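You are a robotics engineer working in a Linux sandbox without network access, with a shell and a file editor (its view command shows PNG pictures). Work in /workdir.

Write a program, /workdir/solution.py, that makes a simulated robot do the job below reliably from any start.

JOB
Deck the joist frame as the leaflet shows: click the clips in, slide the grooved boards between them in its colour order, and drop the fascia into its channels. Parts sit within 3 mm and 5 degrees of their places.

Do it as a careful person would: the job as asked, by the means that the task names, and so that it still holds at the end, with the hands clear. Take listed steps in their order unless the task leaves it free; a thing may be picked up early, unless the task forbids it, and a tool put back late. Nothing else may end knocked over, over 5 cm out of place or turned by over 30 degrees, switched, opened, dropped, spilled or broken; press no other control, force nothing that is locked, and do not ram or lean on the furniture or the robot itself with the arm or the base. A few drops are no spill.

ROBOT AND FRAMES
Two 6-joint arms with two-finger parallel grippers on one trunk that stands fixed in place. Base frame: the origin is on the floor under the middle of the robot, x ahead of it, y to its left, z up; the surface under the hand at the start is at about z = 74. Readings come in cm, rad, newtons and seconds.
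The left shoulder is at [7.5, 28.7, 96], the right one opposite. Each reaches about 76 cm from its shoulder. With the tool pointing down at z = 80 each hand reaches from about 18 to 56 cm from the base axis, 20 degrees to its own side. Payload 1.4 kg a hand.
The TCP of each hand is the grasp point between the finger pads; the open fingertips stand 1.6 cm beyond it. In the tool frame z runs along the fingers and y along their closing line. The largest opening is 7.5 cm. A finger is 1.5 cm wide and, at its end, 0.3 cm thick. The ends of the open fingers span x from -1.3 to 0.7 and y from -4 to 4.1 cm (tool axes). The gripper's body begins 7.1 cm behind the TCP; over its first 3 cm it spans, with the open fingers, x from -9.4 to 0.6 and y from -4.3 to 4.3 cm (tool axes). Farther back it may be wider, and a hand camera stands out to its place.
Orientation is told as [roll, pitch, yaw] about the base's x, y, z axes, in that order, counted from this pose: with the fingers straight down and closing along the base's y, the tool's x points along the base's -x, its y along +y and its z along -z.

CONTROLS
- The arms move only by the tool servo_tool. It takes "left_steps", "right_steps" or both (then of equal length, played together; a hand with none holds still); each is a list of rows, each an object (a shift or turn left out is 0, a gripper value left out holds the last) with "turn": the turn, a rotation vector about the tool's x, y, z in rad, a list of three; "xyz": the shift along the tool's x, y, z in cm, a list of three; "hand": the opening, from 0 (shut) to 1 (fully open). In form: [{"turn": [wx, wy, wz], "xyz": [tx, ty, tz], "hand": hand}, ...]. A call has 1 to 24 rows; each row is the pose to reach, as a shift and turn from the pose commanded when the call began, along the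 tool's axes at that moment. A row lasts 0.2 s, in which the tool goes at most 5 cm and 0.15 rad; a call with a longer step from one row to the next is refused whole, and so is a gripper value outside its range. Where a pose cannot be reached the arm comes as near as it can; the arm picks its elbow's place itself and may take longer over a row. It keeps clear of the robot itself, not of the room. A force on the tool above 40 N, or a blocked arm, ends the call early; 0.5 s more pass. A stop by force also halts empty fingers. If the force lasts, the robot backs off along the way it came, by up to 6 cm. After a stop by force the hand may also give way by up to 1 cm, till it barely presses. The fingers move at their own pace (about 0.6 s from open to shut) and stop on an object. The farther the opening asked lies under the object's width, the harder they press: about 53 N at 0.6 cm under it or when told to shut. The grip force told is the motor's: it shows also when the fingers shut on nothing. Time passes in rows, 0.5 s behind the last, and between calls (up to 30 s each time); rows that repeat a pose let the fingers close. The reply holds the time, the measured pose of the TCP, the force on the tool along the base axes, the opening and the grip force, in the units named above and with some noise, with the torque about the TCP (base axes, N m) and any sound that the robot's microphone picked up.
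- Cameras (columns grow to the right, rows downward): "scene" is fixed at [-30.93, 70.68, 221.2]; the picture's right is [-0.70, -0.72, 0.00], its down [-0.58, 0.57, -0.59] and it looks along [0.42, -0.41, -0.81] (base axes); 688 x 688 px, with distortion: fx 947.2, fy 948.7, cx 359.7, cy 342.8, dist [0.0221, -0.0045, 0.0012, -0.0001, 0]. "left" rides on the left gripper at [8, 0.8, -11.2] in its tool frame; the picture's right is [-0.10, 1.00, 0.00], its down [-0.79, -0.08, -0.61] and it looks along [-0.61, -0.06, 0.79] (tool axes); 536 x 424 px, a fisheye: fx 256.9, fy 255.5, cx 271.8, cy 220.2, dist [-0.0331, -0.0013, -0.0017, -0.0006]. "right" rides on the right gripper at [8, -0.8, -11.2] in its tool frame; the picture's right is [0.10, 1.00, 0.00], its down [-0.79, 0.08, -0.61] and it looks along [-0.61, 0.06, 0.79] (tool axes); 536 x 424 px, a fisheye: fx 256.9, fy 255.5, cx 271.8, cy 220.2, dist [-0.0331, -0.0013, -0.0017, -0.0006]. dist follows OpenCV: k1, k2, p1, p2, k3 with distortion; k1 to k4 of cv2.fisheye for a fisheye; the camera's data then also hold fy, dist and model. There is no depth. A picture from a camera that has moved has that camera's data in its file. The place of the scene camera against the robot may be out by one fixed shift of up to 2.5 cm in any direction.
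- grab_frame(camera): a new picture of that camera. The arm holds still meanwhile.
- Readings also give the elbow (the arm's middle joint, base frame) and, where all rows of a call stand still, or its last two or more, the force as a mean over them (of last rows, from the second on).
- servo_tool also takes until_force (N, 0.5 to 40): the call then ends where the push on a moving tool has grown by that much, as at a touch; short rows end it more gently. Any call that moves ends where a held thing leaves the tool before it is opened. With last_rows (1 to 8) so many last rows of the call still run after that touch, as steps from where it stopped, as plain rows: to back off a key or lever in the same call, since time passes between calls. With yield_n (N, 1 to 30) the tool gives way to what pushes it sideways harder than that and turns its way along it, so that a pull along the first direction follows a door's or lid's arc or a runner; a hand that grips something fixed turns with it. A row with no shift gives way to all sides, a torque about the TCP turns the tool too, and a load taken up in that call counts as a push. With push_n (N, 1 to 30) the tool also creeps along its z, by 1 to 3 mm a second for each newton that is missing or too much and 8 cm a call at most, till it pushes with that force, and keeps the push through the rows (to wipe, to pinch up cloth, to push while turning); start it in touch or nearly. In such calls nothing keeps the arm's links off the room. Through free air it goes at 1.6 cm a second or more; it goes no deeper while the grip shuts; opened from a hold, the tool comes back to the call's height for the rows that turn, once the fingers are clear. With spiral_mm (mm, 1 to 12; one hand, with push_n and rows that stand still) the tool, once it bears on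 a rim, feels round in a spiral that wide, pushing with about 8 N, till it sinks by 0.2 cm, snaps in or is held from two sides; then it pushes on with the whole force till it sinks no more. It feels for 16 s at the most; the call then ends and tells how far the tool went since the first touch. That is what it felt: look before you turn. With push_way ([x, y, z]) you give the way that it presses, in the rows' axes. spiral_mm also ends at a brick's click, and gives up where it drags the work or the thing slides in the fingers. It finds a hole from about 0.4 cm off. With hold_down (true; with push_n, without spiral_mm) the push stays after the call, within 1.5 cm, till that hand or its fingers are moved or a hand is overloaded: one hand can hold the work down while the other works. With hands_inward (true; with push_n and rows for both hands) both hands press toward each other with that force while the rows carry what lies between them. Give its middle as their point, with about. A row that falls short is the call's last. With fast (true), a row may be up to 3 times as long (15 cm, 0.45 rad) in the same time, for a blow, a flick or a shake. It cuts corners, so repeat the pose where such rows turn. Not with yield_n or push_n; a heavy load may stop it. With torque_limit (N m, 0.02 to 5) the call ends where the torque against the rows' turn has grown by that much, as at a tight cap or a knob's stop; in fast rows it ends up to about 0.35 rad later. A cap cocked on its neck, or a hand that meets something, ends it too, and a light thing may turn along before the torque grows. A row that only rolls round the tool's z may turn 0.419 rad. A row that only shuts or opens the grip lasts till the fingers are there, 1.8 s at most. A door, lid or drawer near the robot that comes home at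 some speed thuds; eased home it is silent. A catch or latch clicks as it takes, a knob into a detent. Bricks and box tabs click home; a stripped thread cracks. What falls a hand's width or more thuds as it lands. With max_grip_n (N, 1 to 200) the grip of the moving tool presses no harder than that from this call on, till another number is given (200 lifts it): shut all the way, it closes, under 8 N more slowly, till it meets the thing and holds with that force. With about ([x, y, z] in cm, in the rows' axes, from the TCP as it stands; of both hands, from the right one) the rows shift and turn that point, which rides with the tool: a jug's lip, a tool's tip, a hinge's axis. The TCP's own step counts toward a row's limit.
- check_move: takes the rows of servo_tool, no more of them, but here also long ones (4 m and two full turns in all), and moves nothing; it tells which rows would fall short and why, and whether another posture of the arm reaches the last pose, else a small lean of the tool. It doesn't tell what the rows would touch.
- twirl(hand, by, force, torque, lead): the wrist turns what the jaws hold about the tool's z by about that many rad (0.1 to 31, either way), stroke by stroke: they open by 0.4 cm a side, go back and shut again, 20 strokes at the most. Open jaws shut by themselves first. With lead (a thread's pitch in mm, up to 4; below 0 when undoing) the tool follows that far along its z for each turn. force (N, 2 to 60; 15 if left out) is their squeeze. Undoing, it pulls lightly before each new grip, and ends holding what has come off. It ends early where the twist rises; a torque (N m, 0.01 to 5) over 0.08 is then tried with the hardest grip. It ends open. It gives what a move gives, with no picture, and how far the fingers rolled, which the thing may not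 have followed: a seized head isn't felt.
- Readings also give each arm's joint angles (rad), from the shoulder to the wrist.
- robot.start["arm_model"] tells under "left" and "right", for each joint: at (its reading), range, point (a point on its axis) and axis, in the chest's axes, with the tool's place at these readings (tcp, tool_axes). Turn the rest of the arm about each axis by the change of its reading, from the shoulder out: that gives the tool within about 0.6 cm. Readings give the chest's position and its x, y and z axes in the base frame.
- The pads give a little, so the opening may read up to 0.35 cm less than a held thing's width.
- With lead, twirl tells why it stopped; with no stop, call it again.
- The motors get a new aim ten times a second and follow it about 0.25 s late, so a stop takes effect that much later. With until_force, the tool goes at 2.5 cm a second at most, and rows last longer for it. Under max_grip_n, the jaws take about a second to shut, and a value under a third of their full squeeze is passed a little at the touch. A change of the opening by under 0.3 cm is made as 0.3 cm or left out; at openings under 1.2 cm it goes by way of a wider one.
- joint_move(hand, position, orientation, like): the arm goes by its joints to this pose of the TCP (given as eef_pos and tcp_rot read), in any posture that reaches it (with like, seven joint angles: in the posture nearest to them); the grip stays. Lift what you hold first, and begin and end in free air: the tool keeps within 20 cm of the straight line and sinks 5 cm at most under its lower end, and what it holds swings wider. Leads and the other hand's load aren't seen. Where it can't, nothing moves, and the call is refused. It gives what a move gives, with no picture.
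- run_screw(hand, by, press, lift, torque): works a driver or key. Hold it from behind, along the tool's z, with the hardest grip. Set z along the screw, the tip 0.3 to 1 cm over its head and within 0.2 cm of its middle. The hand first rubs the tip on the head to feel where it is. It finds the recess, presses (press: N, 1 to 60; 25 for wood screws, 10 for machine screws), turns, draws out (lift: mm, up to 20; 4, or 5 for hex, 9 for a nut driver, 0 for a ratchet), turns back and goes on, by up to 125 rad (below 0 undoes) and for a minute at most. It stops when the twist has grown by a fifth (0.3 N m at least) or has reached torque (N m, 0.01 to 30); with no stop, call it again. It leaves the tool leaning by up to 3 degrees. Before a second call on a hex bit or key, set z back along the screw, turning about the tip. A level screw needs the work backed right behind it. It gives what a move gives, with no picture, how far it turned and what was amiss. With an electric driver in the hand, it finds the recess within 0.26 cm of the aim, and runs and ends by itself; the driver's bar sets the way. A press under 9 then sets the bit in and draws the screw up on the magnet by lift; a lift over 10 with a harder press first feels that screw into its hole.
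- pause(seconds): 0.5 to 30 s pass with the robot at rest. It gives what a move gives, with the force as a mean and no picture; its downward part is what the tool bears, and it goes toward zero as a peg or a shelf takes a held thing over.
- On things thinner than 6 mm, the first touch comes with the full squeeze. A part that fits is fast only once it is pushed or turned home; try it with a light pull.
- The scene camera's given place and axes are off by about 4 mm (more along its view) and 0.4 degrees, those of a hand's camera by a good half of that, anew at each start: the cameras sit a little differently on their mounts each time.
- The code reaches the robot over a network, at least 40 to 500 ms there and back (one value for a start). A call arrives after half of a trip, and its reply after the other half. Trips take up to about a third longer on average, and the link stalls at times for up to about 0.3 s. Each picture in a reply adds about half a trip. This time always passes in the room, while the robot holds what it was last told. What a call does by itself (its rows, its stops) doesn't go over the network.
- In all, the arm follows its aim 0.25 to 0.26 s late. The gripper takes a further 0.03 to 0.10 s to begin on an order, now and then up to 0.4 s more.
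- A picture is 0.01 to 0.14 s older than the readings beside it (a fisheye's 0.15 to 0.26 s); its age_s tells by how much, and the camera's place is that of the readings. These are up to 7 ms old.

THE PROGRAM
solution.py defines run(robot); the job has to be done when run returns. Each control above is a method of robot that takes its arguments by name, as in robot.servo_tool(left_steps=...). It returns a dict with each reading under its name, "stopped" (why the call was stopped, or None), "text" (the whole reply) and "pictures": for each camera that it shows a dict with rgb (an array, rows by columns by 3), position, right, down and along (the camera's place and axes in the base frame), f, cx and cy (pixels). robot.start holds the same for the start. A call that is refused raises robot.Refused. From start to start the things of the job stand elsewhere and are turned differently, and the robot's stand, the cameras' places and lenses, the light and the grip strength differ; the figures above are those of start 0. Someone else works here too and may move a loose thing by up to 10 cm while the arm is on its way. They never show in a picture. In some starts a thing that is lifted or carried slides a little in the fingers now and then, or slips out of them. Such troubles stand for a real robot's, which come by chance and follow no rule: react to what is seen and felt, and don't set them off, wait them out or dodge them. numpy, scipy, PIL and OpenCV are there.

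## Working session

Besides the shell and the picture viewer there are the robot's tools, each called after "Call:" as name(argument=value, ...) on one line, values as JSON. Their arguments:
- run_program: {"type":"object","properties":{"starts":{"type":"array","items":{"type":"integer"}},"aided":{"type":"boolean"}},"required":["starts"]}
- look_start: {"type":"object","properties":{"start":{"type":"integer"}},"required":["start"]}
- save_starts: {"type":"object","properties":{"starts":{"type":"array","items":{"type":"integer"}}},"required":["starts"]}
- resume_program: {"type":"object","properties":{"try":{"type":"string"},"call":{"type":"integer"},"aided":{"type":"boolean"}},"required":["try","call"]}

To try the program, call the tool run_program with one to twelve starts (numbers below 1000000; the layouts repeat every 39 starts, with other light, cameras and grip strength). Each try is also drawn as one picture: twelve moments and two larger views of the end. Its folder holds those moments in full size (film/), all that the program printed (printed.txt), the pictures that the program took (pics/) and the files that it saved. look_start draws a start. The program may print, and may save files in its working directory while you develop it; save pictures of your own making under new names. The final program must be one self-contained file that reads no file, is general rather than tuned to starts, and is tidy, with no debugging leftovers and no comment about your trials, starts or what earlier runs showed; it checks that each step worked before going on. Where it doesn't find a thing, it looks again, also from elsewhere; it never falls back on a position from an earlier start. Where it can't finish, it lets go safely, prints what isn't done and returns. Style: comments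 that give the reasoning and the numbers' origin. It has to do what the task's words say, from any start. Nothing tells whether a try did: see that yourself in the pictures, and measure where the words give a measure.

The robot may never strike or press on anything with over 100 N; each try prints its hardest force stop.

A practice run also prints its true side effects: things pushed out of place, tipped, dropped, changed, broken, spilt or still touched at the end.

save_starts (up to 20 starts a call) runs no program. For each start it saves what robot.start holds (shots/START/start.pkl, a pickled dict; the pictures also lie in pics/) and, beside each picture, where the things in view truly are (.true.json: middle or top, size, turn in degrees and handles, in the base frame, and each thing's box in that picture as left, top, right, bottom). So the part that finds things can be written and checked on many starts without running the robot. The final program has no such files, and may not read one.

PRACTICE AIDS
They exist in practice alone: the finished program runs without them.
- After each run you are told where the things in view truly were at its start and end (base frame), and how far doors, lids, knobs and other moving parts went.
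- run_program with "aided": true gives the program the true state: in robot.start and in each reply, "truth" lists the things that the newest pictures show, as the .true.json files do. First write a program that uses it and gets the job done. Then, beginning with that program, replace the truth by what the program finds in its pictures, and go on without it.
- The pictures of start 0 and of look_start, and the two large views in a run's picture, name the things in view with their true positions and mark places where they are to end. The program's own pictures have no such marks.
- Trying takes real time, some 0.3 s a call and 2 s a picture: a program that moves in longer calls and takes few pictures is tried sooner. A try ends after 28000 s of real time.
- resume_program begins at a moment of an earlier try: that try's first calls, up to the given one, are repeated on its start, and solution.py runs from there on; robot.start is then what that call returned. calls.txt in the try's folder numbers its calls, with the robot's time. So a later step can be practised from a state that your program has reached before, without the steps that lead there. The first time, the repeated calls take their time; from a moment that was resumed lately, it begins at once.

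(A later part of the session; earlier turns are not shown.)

```bash
cd /workdir && ls && cat build.sh && wc -l src/*.py && cat src/10_geom.py src/20_vision.py
```

```text
ba.pkl
ba.py
base0.py
build.sh
ch.py
cl.py
co.pkl
co.py
co2.pkl
co2.py
co3.py
co4.py
core.py
dv.py
edge.py
f0.py
fing.py
fing2.py
fpos.pkl
g1.py
g2.py
g3.py
g4.py
hull.py
kin.py
lib.py
m0.py
pf.py
pics
re1.py
runs
shots
solution.py
src
st.py
start0
tr.py
v
vw.py
white.pkl
x3.py
x4.py
x5.py
#!/bin/bash
# usage: build.sh [experiment.py]   (debug build)
cd /workdir; cat src/[0-9]*.py > core.py; cp core.py solution.py
if [ -n "$1" ]; then cat $1 >> solution.py; fi
python -c "import ast;ast.parse(open('solution.py').read())"
   82 src/10_geom.py
  269 src/20_vision.py
  140 src/30_parts.py
  202 src/40_hand.py
  189 src/50_room.py
  171 src/60_clips.py
   34 src/89_dev.py
 1087 total
import cv2
import numpy as np
from scipy.spatial.transform import Rotation
import pickle  #DBG
np.set_printoptions(linewidth=200, suppress=True, precision=2)  #DBG
LOG = []  #DBG

# ---------------------------------------------------------------------------
# Poses: 4x4 matrices, lengths in cm, angles in degrees unless said otherwise
# ---------------------------------------------------------------------------

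inv = np.linalg.inv
norm = np.linalg.norm
DOWN = np.diag([-1.0, 1.0, -1.0])  # tool axes at roll = pitch = yaw = 0


class Setback(Exception):
    """A step did not work; the text says what was seen."""


def pose(p=(0, 0, 0), R=None):
    T = np.eye(4)
    T[:3, 3] = p
    if R is not None:
        T[:3, :3] = R
    return T


def shift(x=0.0, y=0.0, z=0.0):
    return pose((x, y, z))


def spin(roll=0.0, pitch=0.0, yaw=0.0):
    return pose(R=Rotation.from_euler('xyz', [roll, pitch, yaw], degrees=True).as_matrix())


def tool_at(p, lean=0.0, yaw=0.0):
    """Tool pose with the fingers leaning forward from the vertical by `lean`."""
    return pose(p) @ spin(0, -lean, yaw) @ pose(R=DOWN)


def turned(rotvec):
    return Rotation.from_rotvec(rotvec).as_matrix()


def rotvec(R):
    return Rotation.from_matrix(R[:3, :3]).as_rotvec()


def apply(T, points):
    return np.asarray(points, float) @ T[:3, :3].T + T[:3, 3]


def heading(T):
    return np.degrees(np.arctan2(T[1, 0], T[0, 0]))


def tilt(T):
    return np.degrees(np.arccos(np.clip(T[2, 2], -1, 1)))


def corners(box):
    return np.array([(x, y, z) for x in box[0] for y in box[1] for z in box[2]], float)


def levelled(camera, seen, height):
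    """The camera's true pose, given a thing that it has `seen` and that lies level at this height."""
    up = camera[:3, :3] @ seen[:3, 2]
    axis = np.cross(up, (0, 0, 1))
    camera = pose(camera[:3, 3], turned(axis / (norm(axis) + 1e-12) * np.arccos(min(up[2], 1))) @ camera[:3, :3])
    return shift(z=height - (camera @ seen)[2, 3]) @ camera


def distance_to_box(points, T, box):
    local, (low, high) = apply(inv(T), points), np.array(box, float).T
    return norm(np.maximum(np.maximum(low - local, local - high), 0), axis=-1)


def show(T):  #DBG
    return f"{T[:3, 3]} {Rotation.from_matrix(T[:3, :3]).as_euler('xyz', degrees=True)}"  #DBG


# ---------------------------------------------------------------------------
# Seeing: the edges of a known shape are fitted to a hand camera's picture
# ---------------------------------------------------------------------------

# Colour mixes in which a thing's top face stands out from its sides and the table.
WOOD = (1.0, 0.0, -0.45)
LIGHT = (0.5, 0.35, 0.15)
RED = (1.2, -1.0, -0.2)
WARM = (1.5, 0.0, -1.2)  # the grey board is as bright as the table, but a sixth richer in red against blue
MID = 128.0              # pictures are scaled so that the table has this value in all three colours

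# The table within the arms' reach, in cells as wide as two pixels are from a lookout.
CELL = 0.4
GRID = np.stack(np.meshgrid(np.arange(10, 85, CELL), np.arange(-58, 66, CELL), indexing='ij'), -1)


class View:
    """One fisheye picture, with a mask of the pixels that the hand does not cover."""

    def __init__(self, picture, table_colour):
        self.rgb = picture['rgb']
        self.colour = cv2.GaussianBlur(self.rgb * np.float32(MID / table_colour), (0, 0), 0.7)
        self.focal = np.array([picture['f'], picture['fy']])
        self.centre = np.array([picture['cx'], picture['cy']])
        self.dist = np.array(picture['dist'], float)
        self.free = np.zeros(self.rgb.shape[:2], np.uint8)
        # The lens draws a disc of about one focal length in radius.
        cv2.circle(self.free, tuple(int(c) for c in self.centre), int(0.99 * picture['f']), 1, -1)
        self.free[:3] = self.free[-3:] = 0

    def bend(self, angle):
        a2, k = angle * angle, self.dist
        return 1 + a2 * (k[0] + a2 * (k[1] + a2 * (k[2] + a2 * k[3])))

    def project(self, points):
        r = np.hypot(points[..., 0], points[..., 1]) + 1e-9
        angle = np.minimum(np.arctan2(r, points[..., 2]), 1.6)
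        return points[..., :2] * (angle * self.bend(angle) / r)[..., None] * self.focal + self.centre

    def rays(self, pixels):
        xy = (np.asarray(pixels, float) - self.centre) / self.focal
        r = norm(xy, axis=-1, keepdims=True) + 1e-9
        angle = r
        for _ in range(6):
            angle = r / self.bend(angle)
        return np.concatenate([xy * np.sin(angle) / r, np.cos(angle)], axis=-1)

    def cover(self, points, margin=4):
        """Mask the convex outline of these points (camera frame) and a margin in pixels."""
        pairs = (points[:, None] + points[None]).reshape(-1, 3) / 2  # straight edges bulge in a fisheye
        hull = cv2.convexHull(self.project(pairs).astype(np.int32))
        cv2.fillConvexPoly(self.free, hull, 0)
        cv2.polylines(self.free, [hull], True, 0, 2 * margin + 1)

    def sees(self, pixels):
        return sample(self.free, pixels, cv2.INTER_NEAREST) > 0

    def mix(self, tint):
        return self.colour @ np.float32(tint)

    def from_above(self, image, camera, height):
        """The image laid onto GRID at this height, and which cells are in sight."""
        pixels = self.project(apply(inv(camera), np.dstack([GRID, np.full(GRID.shape[:2], height)])))
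        return sample(image, pixels), self.sees(pixels)


def shade(colours):
    """Logs of green, red/green and green/blue, all 0 for the table."""
    red, green, blue = np.moveaxis(np.log(np.maximum(colours, 2) / MID), -1, 0)
    return np.stack([green, red - green, green - blue], -1)


def sample(image, pixels, how=cv2.INTER_LINEAR):
    flat = np.asarray(pixels, np.float32).reshape(-1, 2)
    n = len(flat)
    grid = np.resize(flat, (n // 1000 + 1, 1000, 2))  # remap takes no side over 32767
    values = cv2.remap(image, grid, None, how).reshape((-1,) + image.shape[2:])[:n]
    return values.reshape(np.shape(pixels)[:-1] + image.shape[2:])


class Shape:
    """Sample points on a rigid thing's edges, and the boxes that can hide them.

    An edge is (start, end, bright, count); `bright` points from the edge into
    the side that looks brighter in `tint`.
    """

    def __init__(self, edges, tint, solids=()):
        points, along, bright = [], [], []
        for a, b, side, count in edges:
            a, b = np.array(a, float), np.array(b, float)
            for t in (np.arange(count) + 0.5) / count:
                points.append(a + t * (b - a))
                along.append((b - a) / norm(b - a))
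                bright.append(side)
        self.points, self.along, self.bright = np.array(points), np.array(along), np.array(bright, float)
        self.tint, self.solids = tint, list(solids)
        self.tints = np.tile(tint, (len(points), 1))  # per sample, for edges that show in another mix

    def only(self, keep):
        self.points, self.along, self.bright, self.tints = (a[keep] for a in (self.points, self.along, self.bright, self.tints))
        return self

    def outline(self, view, T):
        """Pixels of the samples, their normals towards the bright side, and which are in sight."""
        pixels = view.project(apply(T, self.points))
        along = view.project(apply(T, self.points + 0.02 * self.along)) - pixels
        normals = along[:, ::-1] * [-1, 1] / (norm(along, axis=1, keepdims=True) + 1e-9)
        side = view.project(apply(T, self.points + 0.02 * self.bright)) - pixels
        normals *= np.sign((normals * side).sum(1, keepdims=True) + 1e-12)
        return pixels, normals, view.sees(pixels) & ~behind(self.points, inv(T)[:3, 3], self.solids)


def silhouette(view, T, parts, spacing=0.12):
    """The outline of a dark thing made of convex parts, as it shows from about this pose."""
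    flats = [view.project(apply(T, part)).astype(np.float32) for part in parts]
    hulls = [cv2.convexHull(flat, returnPoints=False).ravel() for flat in flats]
    eye, edges = inv(T)[:3, 3], []
    for part, hull in zip(parts, hulls):
        for a, b in zip(part[hull], part[np.roll(hull, 1)]):
            out = np.cross(b - a, a - eye)
            out *= np.sign(out @ (a - part.mean(0))) / norm(out)
            # Blur rounds the corners, so the last millimetre at either end is left out.
            length = norm(np.cross(b - a, a - eye)) / norm(a - eye)
            if length > 0.25:
                trim = (b - a) * 0.08 / length
                edges.append((a + trim, b - trim, out, max(1, round((length - 0.16) / spacing))))
    shape = Shape(edges, LIGHT)
    outside = view.project(apply(T, shape.points + 0.08 * shape.bright))
    keep = [all(cv2.pointPolygonTest(flat[hull], tuple(pixel), False) < 0 for flat, hull in zip(flats, hulls))
            for pixel in outside]
    return shape.only(keep)


def behind(points, eye, boxes):
    """Which points are hidden from the eye by one of the boxes (shrunk so their own edges show)."""
    way = eye - points
    way[np.abs(way) < 1e-9] = 1e-9
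    hidden = np.zeros(len(points), bool)
    for box in boxes:
        low, high = np.array(box, float).T
        a, b = (low + 0.03 - points) / way, (high - 0.03 - points) / way
        enter, leave = np.minimum(a, b).max(1), np.maximum(a, b).min(1)
        hidden |= (leave > np.maximum(enter, 0)) & (enter < 1)
    return hidden


def edge_offsets(image, tints, pixels, normals, reach, weak=0.06):
    """Offset in pixels along each normal to the clearest dark-to-bright step, and whether there is one."""
    steps = np.arange(-reach - 1.5, reach + 1.51, 0.5)
    across = normals[:, ::-1] * [-1.2, 1.2]
    lines = pixels[:, None] + steps[None, :, None] * normals[:, None]
    colours = sum(sample(image, lines + k * across[:, None], cv2.INTER_CUBIC) for k in (-1, 0, 1)) / 3
    profile = (colours * tints[:, None]).sum(2)
    rise, steps = profile[:, 4:] - profile[:, :-4], steps[2:-2]
    mid = rise[:, 1:-1]
    peaks = (mid >= rise[:, :-2]) & (mid >= rise[:, 2:]) & (mid > weak * (np.abs(profile[:, 3:-3]) + 25))
    merit = np.where(peaks, np.sqrt(np.abs(mid)) * np.exp(-0.5 * (steps[1:-1] / reach) ** 2), 0)
    rows, k = np.arange(len(pixels)), merit.argmax(1) + 1
    a, b, c = rise[rows, k - 1], rise[rows, k], rise[rows, k + 1]
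    return steps[k] + 0.25 * (a - c) / np.minimum(a - 2 * b + c, -1e-6), merit.max(1) > 0


def nudged(T, step):
    return T @ pose(step[:3], turned(step[3:]))


class Fit:
    """A shape's pose in the camera frame; `share` of the `count` samples in sight lie on an edge."""

    def __init__(self, T, share, count):
        self.T, self.share, self.count = T, share, count

    def hits(self):
        return self.share * self.count


def refine(view, shape, guess, slack, reaches=(6, 4, 3, 2, 2), start=None):
    """Gauss-Newton fit of a pose to the picture's edges.

    `slack` holds the expected errors of the guess along (cm) and about
    (degrees) the shape's own axes; they settle what the edges leave open.
    """
    prior = 1 / np.r_[slack[:3], np.radians(slack[3:])] ** 2
    T = guess if start is None else start
    for reach in reaches:
        pixels, normals, seen = shape.outline(view, T)
        offsets, found = edge_offsets(view.colour, shape.tints, pixels, normals, reach)
        slope = np.stack([((view.project(apply(T, shape.points + 0.01 * axis)) - pixels) * normals).sum(1) / 0.01
                          for axis in np.eye(3)], 1)
        J = np.hstack([slope, np.cross(shape.points, slope)])
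        drift = inv(guess) @ T
        drift = np.r_[drift[:3, 3], rotvec(drift)]
        step = np.zeros(6)
        for scale in (reach, reach / 2, reach / 4, reach / 4):
            # Edges are good to about 0.5 px; far outliers count next to nothing.
            weight = (seen & found) / (1 + ((offsets - J @ step) / scale) ** 2) ** 2 / 0.5 ** 2
            step = np.linalg.solve(J.T @ (weight[:, None] * J) + np.diag(prior), J.T @ (weight * offsets) - prior * drift)
        T = nudged(T, step)
    hits = seen & found & (np.abs(offsets - J @ step) < 0.9)
    return Fit(T, hits.sum() / max(seen.sum(), 1), int(seen.sum()))


def search(view, shape, guess, slack, radius=24, starts=1):
    """Like refine, but first slides the outline over the picture by up to `radius` pixels.

    Further starts are drawn from the slack, for guesses that are off in scale or turn too.
    """
    tints, kinds = np.unique(shape.tints, axis=0, return_inverse=True)
    images = [cv2.GaussianBlur(view.mix(tint), (0, 0), 1.5) for tint in tints]
    slopes = [np.dstack(np.gradient(image)[::-1]) / (np.abs(image)[..., None] + 25) * view.free[..., None] for image in images]
    span = np.arange(-radius, radius + 1, 2.0)
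    slides = np.stack(np.meshgrid(span, span), -1).reshape(-1, 2)
    draws = np.random.default_rng(0).normal(size=(starts, 6)) * np.r_[slack[:3], np.radians(slack[3:])]
    draws[0] = 0
    fits = []
    for draw in draws:
        T = nudged(guess, draw)
        pixels, normals, seen = shape.outline(view, T)
        if seen.sum() < 8:
            continue
        merit = 0
        for kind, slope in enumerate(slopes):
            own = seen & (kinds.ravel() == kind)
            merit += np.tanh((sample(slope, pixels[own] + slides[:, None]) * normals[own]).sum(2) / 0.04).sum(1)
        pixels = pixels[seen]
        slide = slides[np.argmax(merit * (1 - 0.1 * (slides ** 2).sum(1) / radius ** 2))]
        before, after = view.rays(pixels.mean(0)), view.rays(pixels.mean(0) + slide)
        T = pose((after - before) * norm(apply(T, shape.points[seen].mean(0)))) @ T
        fits.append(refine(view, shape, guess, slack, (8, 6, 4, 3, 2, 2), T))
    return max(fits, key=Fit.hits, default=Fit(guess, 0.0, 0))


def sweep(view, camera, height, shape, yaws, likeness=None, keep=1):
    """Level poses anywhere on the table at which the shape's top edges show best, with their merits.

    `likeness` is an image of how well each pixel's colour suits the thing's top.
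    """
    top, seen = view.from_above(view.mix(shape.tint), camera, height)
    top = cv2.GaussianBlur(top, (0, 0), 1.0)
    slope = np.dstack(np.gradient(top)) / (np.abs(top)[..., None] + 25)
    slope *= (cv2.erode(seen.astype(np.uint8), np.ones((3, 3))) / (norm(slope, axis=2) + 0.03))[..., None]
    on_top = np.abs(shape.points[:, 2]) < 0.01
    points, inward = shape.points[on_top], shape.bright[on_top]
    reach = int(norm(points, axis=1).max() / CELL) + 2

    def summed(image, spots, weights):
        kernel = np.zeros((2 * reach + 1, 2 * reach + 1), np.float32)
        np.add.at(kernel, tuple(np.round(spots[:, :2] / CELL).astype(int).T + reach), weights)
        return cv2.filter2D(image.astype(np.float32), -1, kernel, borderType=cv2.BORDER_CONSTANT) / len(spots)

    if likeness is not None:
        likeness = view.from_above(likeness, camera, height)[0] * seen
    merits = []
    for yaw in yaws:
        T, merit = spin(yaw=yaw), 0
        for axis in (0, 1):
            merit += summed(slope @ T[:2, axis], apply(T, points), inward[:, axis])
        if likeness is not None:
            merit = np.maximum(merit, 0) * summed(likeness, apply(T, np.vstack([0.3 * points, 0.7 * points])), 1)
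        merits.append(merit)
    best, which, found = np.max(merits, 0), np.argmax(merits, 0), []
    for _ in range(keep):
        cell = np.unravel_index(best.argmax(), best.shape)
        found.append((best[cell], shift(*GRID[cell], height) @ spin(yaw=yaws[which[cell]])))
        best[norm(GRID - GRID[cell], axis=2) < 2] = -1
    return found
```

```bash
cd /workdir && cat src/30_parts.py src/40_hand.py
```

```text
# ---------------------------------------------------------------------------
# The kit's measures, taken from pictures of it from several sides
# ---------------------------------------------------------------------------

TABLE = 74.0
# Frame axes: origin on the joists' top amid the eight slots, x towards the back stop, y to the left.
FRAME_HEIGHT = 5.0
JOIST_X, JOIST_HALF = 5.0, 1.91
SLOT_YS = (9.6, 3.2, -3.2, -9.6)
SLOT_HALF = (0.8, 0.3)
RAIL_IN, RAIL_OUT, RAIL_FRONT, RAIL_BACK = 11.52, 13.67, -8.55, 10.45
STOP_X, STOP_TOP = 8.55, 2.9
FRAME_BOXES = [((-10.65, RAIL_BACK), (-RAIL_OUT, RAIL_OUT), (-FRAME_HEIGHT, 0)),
               ((-8.5, RAIL_BACK), (-RAIL_IN, RAIL_IN), (0, STOP_TOP))]
LEAFLET_BOX = ((17, 35), (-34, 16), (-FRAME_HEIGHT, 22))  # it stands behind the frame and leans away
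PLATFORM_BOX = ((-15, 15.3), (-45.5, 45.5), (85, 90))     # the robot's own, in base axes
BOARD = (17.0, 5.6, 2.5)
# Holder axes: origin amid its top, x along the clips' fins.
HOLDER_SEATS = [(x, y) for x in (-2.5, 2.5) for y in (5.7, 1.9, -1.9, -5.7)]
# Clip axes: origin where the fin stands on the wood, x along the fin.
CLIP_TOP, CLIP_TENON = 2.45, 1.2
CLIP_BOX = ((-1.3, 1.3), (-0.95, 0.95), (-CLIP_TENON, CLIP_TOP))


def prism(plan, heights):
    """Corners of an upright prism whose plan is mirrored about x and y."""
    return np.array([(a * x, b * y, z) for x, y in plan for a in (1, -1) for b in (1, -1) for z in heights])


CLIP_PARTS = [prism([(0.77, 0.29)], (-CLIP_TENON, 0)),          # tenon
              prism([(0.81, 0.34), (1.3, 0.1)], (0, CLIP_TOP)),  # fin
              prism([(0.55, 0.94), (1.3, 0.6)], (1.14, 1.34))]   # wings


def clip_solids(x, y, z=0.0):
    """Boxes round a standing clip's fin and wings, with 1.5 mm to spare."""
    return [((x - 1.45, x + 1.45), (y - 0.45, y + 0.45), (z - 0.2, z + CLIP_TOP + 0.15)),
            ((x - 1.45, x + 1.45), (y - 1.1, y + 1.1), (z + 0.95, z + 1.55))]


def frame_shape(extra_solids=()):
    edges, solids = [], list(extra_solids)
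    for x in (-JOIST_X, JOIST_X):
        solids.append(((x - JOIST_HALF, x + JOIST_HALF), (-RAIL_IN, RAIL_IN), (-FRAME_HEIGHT, 0)))
        for s in (-1, 1):
            edges.append(((x + s * JOIST_HALF, -RAIL_IN, 0), (x + s * JOIST_HALF, RAIL_IN, 0), (-s, 0, 0), 30))
            for y in SLOT_YS:
                dx, dy = s * SLOT_HALF[0], s * SLOT_HALF[1]
                edges.append(((x - 0.6, y + dy, 0), (x + 0.6, y + dy, 0), (0, s, 0), 4))
                edges.append(((x + dx, y - 0.1, 0), (x + dx, y + 0.1, 0), (s, 0, 0), 1))
    for s in (-1, 1):
        inner, outer = s * RAIL_IN, s * RAIL_OUT
        solids.append(((RAIL_FRONT, RAIL_BACK), sorted((inner, outer)), (-FRAME_HEIGHT, 0)))
        edges += [((RAIL_FRONT, outer, 0), (RAIL_BACK, outer, 0), (0, -s, 0), 30),
                  ((-3, inner, 0), (3, inner, 0), (0, s, 0), 10),
                  ((RAIL_FRONT, inner, 0), (-7, inner, 0), (0, s, 0), 3),
                  ((RAIL_FRONT, inner, 0), (RAIL_FRONT, outer, 0), (1, 0, 0), 5),
                  ((STOP_X, inner, STOP_TOP), (RAIL_BACK, inner, STOP_TOP), (0, -s, 0), 3)]
    solids.append(((STOP_X, RAIL_BACK), (-RAIL_IN, RAIL_IN), (-FRAME_HEIGHT, STOP_TOP)))
    edges.append(((STOP_X, -RAIL_IN, STOP_TOP), (STOP_X, RAIL_IN, STOP_TOP), (1, 0, 0), 24))
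    return Shape(edges, WOOD, solids)


class Thing:
    """A loose box on the table. Its axes start amid its top; `T` is where it was last seen.

    `colour` is the shade of its top, and `spread` how far its hue may stray from that.
    """

    def __init__(self, name, size, tint, colour, spread=0.12):
        self.name, self.size, self.tint, self.colour, self.spread = name, size, tint, np.array(colour), spread
        self.box = ((-size[0] / 2, size[0] / 2), (-size[1] / 2, size[1] / 2), (-size[2], 0))
        self.height = TABLE + size[2]
        self.solids = []
        self.T = None

    def shape(self, seen=None):
        """The top's edges. Given its pose before the camera, those over a side in sight go by brightness."""
        edges, half = [], np.array([self.size[0] / 2, self.size[1] / 2, 0])
        for axis in (0, 1):
            run = half * np.eye(3)[1 - axis]
            for out in (np.eye(3)[axis], -np.eye(3)[axis]):
                edges.append((half * out - run, half * out + run, -out, max(6, int(3 * self.size[1 - axis]))))
        shape = Shape(edges, self.tint, self.solids)
        if seen is not None:
            ways = inv(seen)[:3, 3] - shape.points
            # The side's height as an angle; 0.008 rad are two pixels.
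            shape.tints[self.size[2] * (ways * -shape.bright).sum(1) / (ways ** 2).sum(1) > 0.008] = LIGHT
        return shape

    def likeness(self, colours):
        # The arms' shadows can halve the brightness, but leave the hue alone.
        return np.exp(-0.5 * norm((shade(colours) - self.colour) / (0.6, self.spread, self.spread), axis=-1) ** 2)

    def shows(self, view, fit, least):
        """Whether a fit has at least this part of the outline in sight, on edges and round the right colour."""
        points = self.shape().points
        pixels = view.project(apply(fit.T, np.vstack([0.4 * points, 0.85 * points])))
        pixels = pixels[view.sees(pixels)]
        likeness = np.quantile(self.likeness(sample(view.colour, pixels)), 0.7) if len(pixels) else 0
        print(f'   {self.name} {fit.share:.2f}/{fit.count} like {likeness:.2f}')  #DBG
        return fit.count > least * len(points) and fit.share > 0.75 and likeness > 0.3


# Outline of the open right gripper as its camera sees it (tool axes; the left one is its mirror
# image): per finger the pad's far edge and the outer edge, each from the tip back.
FINGER_OUTLINES = {
    -1: ([(0.26, -3.78, 1.79), (-1.15, -3.75, 1.04), (-4.47, -3.92, -2.98)],
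         [(0.58, -4.02, 1.59), (0.60, -4.50, -1.19), (0.52, -6.12, -4.90), (0.35, -6.27, -6.10)]),
    1: ([(0.33, 3.82, 1.73), (-0.75, 3.74, 1.39), (-5.04, 3.97, -3.61)],
        [(0.64, 4.01, 1.44), (0.64, 4.48, -1.20), (0.65, 6.28, -5.55)])}
FULL_GAP = 7.5


def finger_lines(mirror, gap):
    """Per finger: its side (+-1 along the tool's y) and both outlines at this opening."""
    for side, lines in FINGER_OUTLINES.items():
        closing = (0, side * (gap - FULL_GAP) / 2, 0)
        yield side * mirror, [(np.array(line) + closing) * (1, mirror, 1) for line in lines]


def hand_hull(mirror, gap):
    """Balls (centre in tool axes, radius) round the camera, its bracket, the fingers and the body's corners."""
    balls = [(8.8, -0.7 * mirror, -12.3, 2.0), (4, 0, -13, 1.0)]
    for s in (-1, 1):
        balls += [(x, s * (gap / 2 + r), z, r) for x, z, r in ((0, 1.3, 0.15), (0.2, -1.2, 0.4), (-2.6, -1.2, 0.4),
                                                               (0, -3.5, 0.8), (-0.6, -5.5, 1.2), (-6, -5.5, 1.2))]
        balls.append((-8.4, s * 3.3, -8, 1.2))
    return np.array(balls)


def finger_shape(mirror, gap):
    edges = []
    for side, lines in finger_lines(mirror, gap):
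        for line, bright in zip(lines, (-side, side)):
            for a, b in zip(line, line[1:]):
                edges.append((a + 0.1 * (b - a), b - 0.1 * (b - a), (0, bright, 0), 8))
    return Shape(edges, LIGHT)


# ---------------------------------------------------------------------------
# Arms and hands
# ---------------------------------------------------------------------------

JOINTS = [0, 1, 3, 4, 5, 6]  # the third of the seven readings is a dummy


def camera_pose(picture):
    axes = np.array([picture[name] for name in ('right', 'down', 'along')]).T
    return pose(picture['position'], turned(rotvec(axes)))


class Arm:
    """The arm's kinematics, from the model that the robot gives at the start."""

    def __init__(self, start, side):
        model = start['arm_model'][side]
        chest = pose(start['chest position'], np.array(start['chest axes']).T)
        self.home = np.array(model['at'])[JOINTS]
        self.axes = np.array(model['axis'])[JOINTS] @ chest[:3, :3].T
        self.axes /= norm(self.axes, axis=1, keepdims=True)
        self.pivots = apply(chest, np.array(model['point'])[JOINTS])
        self.limits = np.array(model['range'])[JOINTS].T
        self.tool = chest @ pose(model['tcp'], turned(rotvec(np.array(model['tool_axes']).T)))

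    def forward(self, joints):
        """Tool pose and its Jacobian."""
        T, axes, pivots = np.eye(4), [], []
        for axis, pivot, R in zip(self.axes, self.pivots, turned(self.axes * (joints - self.home)[:, None])):
            axes.append(T[:3, :3] @ axis)
            pivots.append(apply(T, pivot))
            T = T @ pose(pivot - R @ pivot, R)
        T = T @ self.tool
        return T, np.vstack([np.cross(axes, T[:3, 3] - pivots).T, np.transpose(axes)])

    def solve(self, target, joints=None):
        """Joint angles for a tool pose, or None if it is out of reach."""
        joints = self.home if joints is None else joints
        scale = np.array([1, 1, 1, 20, 20, 20.0])  # a radian counts like the hand's length
        for _ in range(40):
            T, J = self.forward(joints)
            miss = np.r_[target[:3, 3] - T[:3, 3], rotvec(target[:3, :3] @ T[:3, :3].T)] * scale
            if norm(miss) < 0.005:
                return joints
            J = J * scale[:, None]
            step = J.T @ np.linalg.solve(J @ J.T + 0.2 * np.eye(6), miss)
            joints = np.clip(joints + step * min(1, 0.4 / np.abs(step).max()), *self.limits)
        return None

    def reaches(self, target, elbow=0.45):
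        """In reach with the elbow still bent by that much (rad) and no joint at its stop."""
        joints = self.solve(target)
        return joints is not None and joints[2] > elbow and \
            np.all(joints > self.limits[0] + 0.06) and np.all(joints < self.limits[1] - 0.06)


class Hand:
    """One hand. Poses given to it are true ones: `offset` and `twist` turn readings into them."""

    def __init__(self, robot, side):
        self.robot, self.side = robot, side
        self.mirror = 1 if side == 'right' else -1
        self.arm = Arm(robot.start, side)
        self.offset, self.twist = np.zeros(3), np.eye(3)
        self.table_colour = np.array([140.0, 128.0, 110.0])  # a first guess: the room's light is warm
        self.note(robot.start)
        self.aim = self.reading
        self.mount = self.given_mount = inv(self.reading) @ camera_pose(robot.start['pictures'][side])

    def note(self, reply):
        R = Rotation.from_euler('xyz', reply[self.side + '_tcp_rot']).as_matrix() @ DOWN
        self.reading = pose(reply[self.side + '_eef_pos'], R)
        self.joints = np.array(reply[self.side + '_joint angles'])[JOINTS]
        self.force = np.array(reply[self.side + '_wrist_force'])
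        self.gap = reply[self.side + '_finger_gap']
        self.reply = reply

    @property
    def pose(self):
        return pose(self.reading[:3, 3] + self.offset, self.twist @ self.reading[:3, :3])

    @property
    def camera(self):
        return self.pose @ self.mount

    def as_read(self, T):
        return pose(T[:3, 3] - self.offset, self.twist.T @ T[:3, :3])

    def correct(self, true_camera, reading=None):
        """Take over where a picture showed the camera to be (at an earlier reading, if given)."""
        T, reading = true_camera @ inv(self.mount), self.reading if reading is None else reading
        self.offset = T[:3, 3] - reading[:3, 3]
        self.twist = turned(rotvec(T[:3, :3] @ reading[:3, :3].T))

    def reaches(self, T, elbow=0.45):
        return self.arm.reaches(self.as_read(T), elbow)

    def drawn_in(self, T):
        """The pose, drawn towards the shoulder until the elbow is well bent."""
        inward = (self.arm.pivots[0] - T[:3, 3]) * (1, 1, 0)
        steps = (pose(inward / norm(inward) * step) @ T for step in range(8))
        return next((step for step in steps if self.reaches(step, 0.7)), T)

    def told(self, words):
        return words in self.reply['text']

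    def send(self, aims, gap=None, **options):
        """One call through these commanded poses; tells whether it ran to its end."""
        rows = []
        for aim in aims:
            step = inv(self.aim) @ aim
            rows.append({'xyz': step[:3, 3].tolist(), 'turn': rotvec(step).tolist()})
            if gap is not None:
                rows[-1]['hand'] = gap / FULL_GAP
        self.note(self.robot.servo_tool(**{self.side + '_steps': rows}, **options))
        # A call that is cut short leaves the command where the tool stands; one that presses, somewhere near.
        whole = not self.reply['stopped'] and not self.told('out of reach') and not self.told('now the measured')
        self.aim = aims[-1] if whole and 'push_n' not in options else self.reading
        extra = [t for t in self.reply['text'].split('\n') if not t.startswith(('left_', 'right_', 'time_s', 'chest', 'left joints', 'right joints'))]  #DBG
        print(f"   {self.side[0]} t={self.reply['time_s']} n={len(rows)} at {self.pose[:3, 3]} lag {self.reading[:3, 3] - aims[-1][:3, 3]} F {self.force} gap {self.gap} { {k: v for k, v in options.items() if k != 'push_way'} or ''} {extra or ''}")  #DBG
        return whole

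    def follow(self, aims, gap=None, pace=4.5, rest=1, **options):
        """Go through commanded poses in straight lines at up to `pace` cm a row, then rest some rows.

        The arms are springy and would swing on after a sudden stop, so each leg is eased in and out.
        """
        rows, last = [], self.aim
        for aim in aims:
            way, turn = aim[:3, 3] - last[:3, 3], rotvec(aim[:3, :3] @ last[:3, :3].T)
            count = int(np.ceil(np.pi / 2 * max(norm(way) / pace, norm(turn) / 0.14, 1e-6)))
            rows += [pose(last[:3, 3] + way * part, turned(turn * part) @ last[:3, :3])
                     for part in (1 - np.cos(np.pi * np.arange(1, count + 1) / count)) / 2]
            last = aim
        rows += [last] * rest
        calls = np.array_split(np.arange(len(rows)), (len(rows) + 23) // 24)
        return all(self.send(rows[call[0]:call[-1] + 1], gap, **options) for call in calls)

    def move(self, *targets, **options):
        return self.follow([self.as_read(T) for T in targets], **options)

    def settle(self, target, within=0.1, tries=3, above=0.15):
        """Joint friction leaves the tool some millimetres off its command, so aim off by what is missing.

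        It is content `within` this distance sideways and up to `above` too high or low.
        """
        for attempt in range(tries + 1):
            way, turn = target[:3, 3] - self.pose[:3, 3], rotvec(target[:3, :3] @ self.pose[:3, :3].T)
            if norm(way[:2]) < within and abs(way[2]) < above and norm(turn) < 0.015:
                return True
            # Friction accounts for a centimetre; a tool that lags more is up against something.
            blocked = attempt and norm(self.aim[:3, 3] - self.reading[:3, 3]) > 1.8
            if attempt == tries or blocked or \
                    not self.follow([pose(self.aim[:3, 3] + way, turned(turn) @ self.aim[:3, :3])], pace=1.5):
                return False

    def slide(self, way, **options):
        """Shift the command by this much along the base's axes."""
        return self.follow([pose(way) @ self.aim], **options)

    def press(self, way, force, rows=2, **options):
        """Creep along `way` (base axes) until the tool pushes with this force."""
        self.send([self.aim] * rows, push_n=force, push_way=(self.pose[:3, :3].T @ way).tolist(), **options)

    def grip(self, gap, **options):
        return self.send([self.aim] * 3, gap, **options)

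    def look(self, masked=True):
        """A picture taken at rest: it is a quarter of a second old, so a swinging hand would be misplaced."""
        for _ in range(3):
            picture = self.robot.grab_frame(camera=self.side)['pictures'][self.side]
            moved = norm((self.reading @ self.given_mount)[:3, 3] - picture['position'])
            if moved < 0.08:
                break
            print('   swinging', moved)  #DBG
            self.note(self.robot.pause(seconds=0.5))
        view = View(picture, self.table_colour)
        if masked:
            to_camera = inv(self.mount)
            for _, lines in finger_lines(self.mirror, self.gap):
                for part in (slice(0, 2), slice(1, None)):
                    view.cover(apply(to_camera, np.vstack([line[part] for line in lines])))
            # The carriage and the body behind it.
            view.cover(apply(to_camera, corners(((-4, 0.7), (-6.5, 6.5), (-14, -5.6)))))
        LOG.append(dict(side=self.side, picture=picture, reading=self.reading, pose=self.pose, mount=self.mount, white=self.table_colour, gap=self.gap, t=self.reply['time_s']))  #DBG
        print(f'   pic {len(LOG) - 1} {self.side}')  #DBG
        return view

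    def calibrate(self):
        """The camera sits some 2 mm off its given place; its view of the open fingers tells how."""
        view = self.look(masked=False)
        # Turned about the camera, so that the slack stays a shift of 2 mm and a turn of 0.2 degrees.
        shape = finger_shape(self.mirror, self.gap)
        shape.points = shape.points - self.mount[:3, 3]
        to_eye = pose(self.mount[:3, 3])
        fit = search(view, shape, inv(self.mount) @ to_eye, (0.2, 0.2, 0.2, 0.2, 0.2, 0.2), radius=10)
        print('calib', self.side, fit.share, fit.count, show(to_eye @ inv(fit.T)))  #DBG
        if fit.share > 0.6:
            self.mount = to_eye @ inv(fit.T)
        return fit.share > 0.6
```

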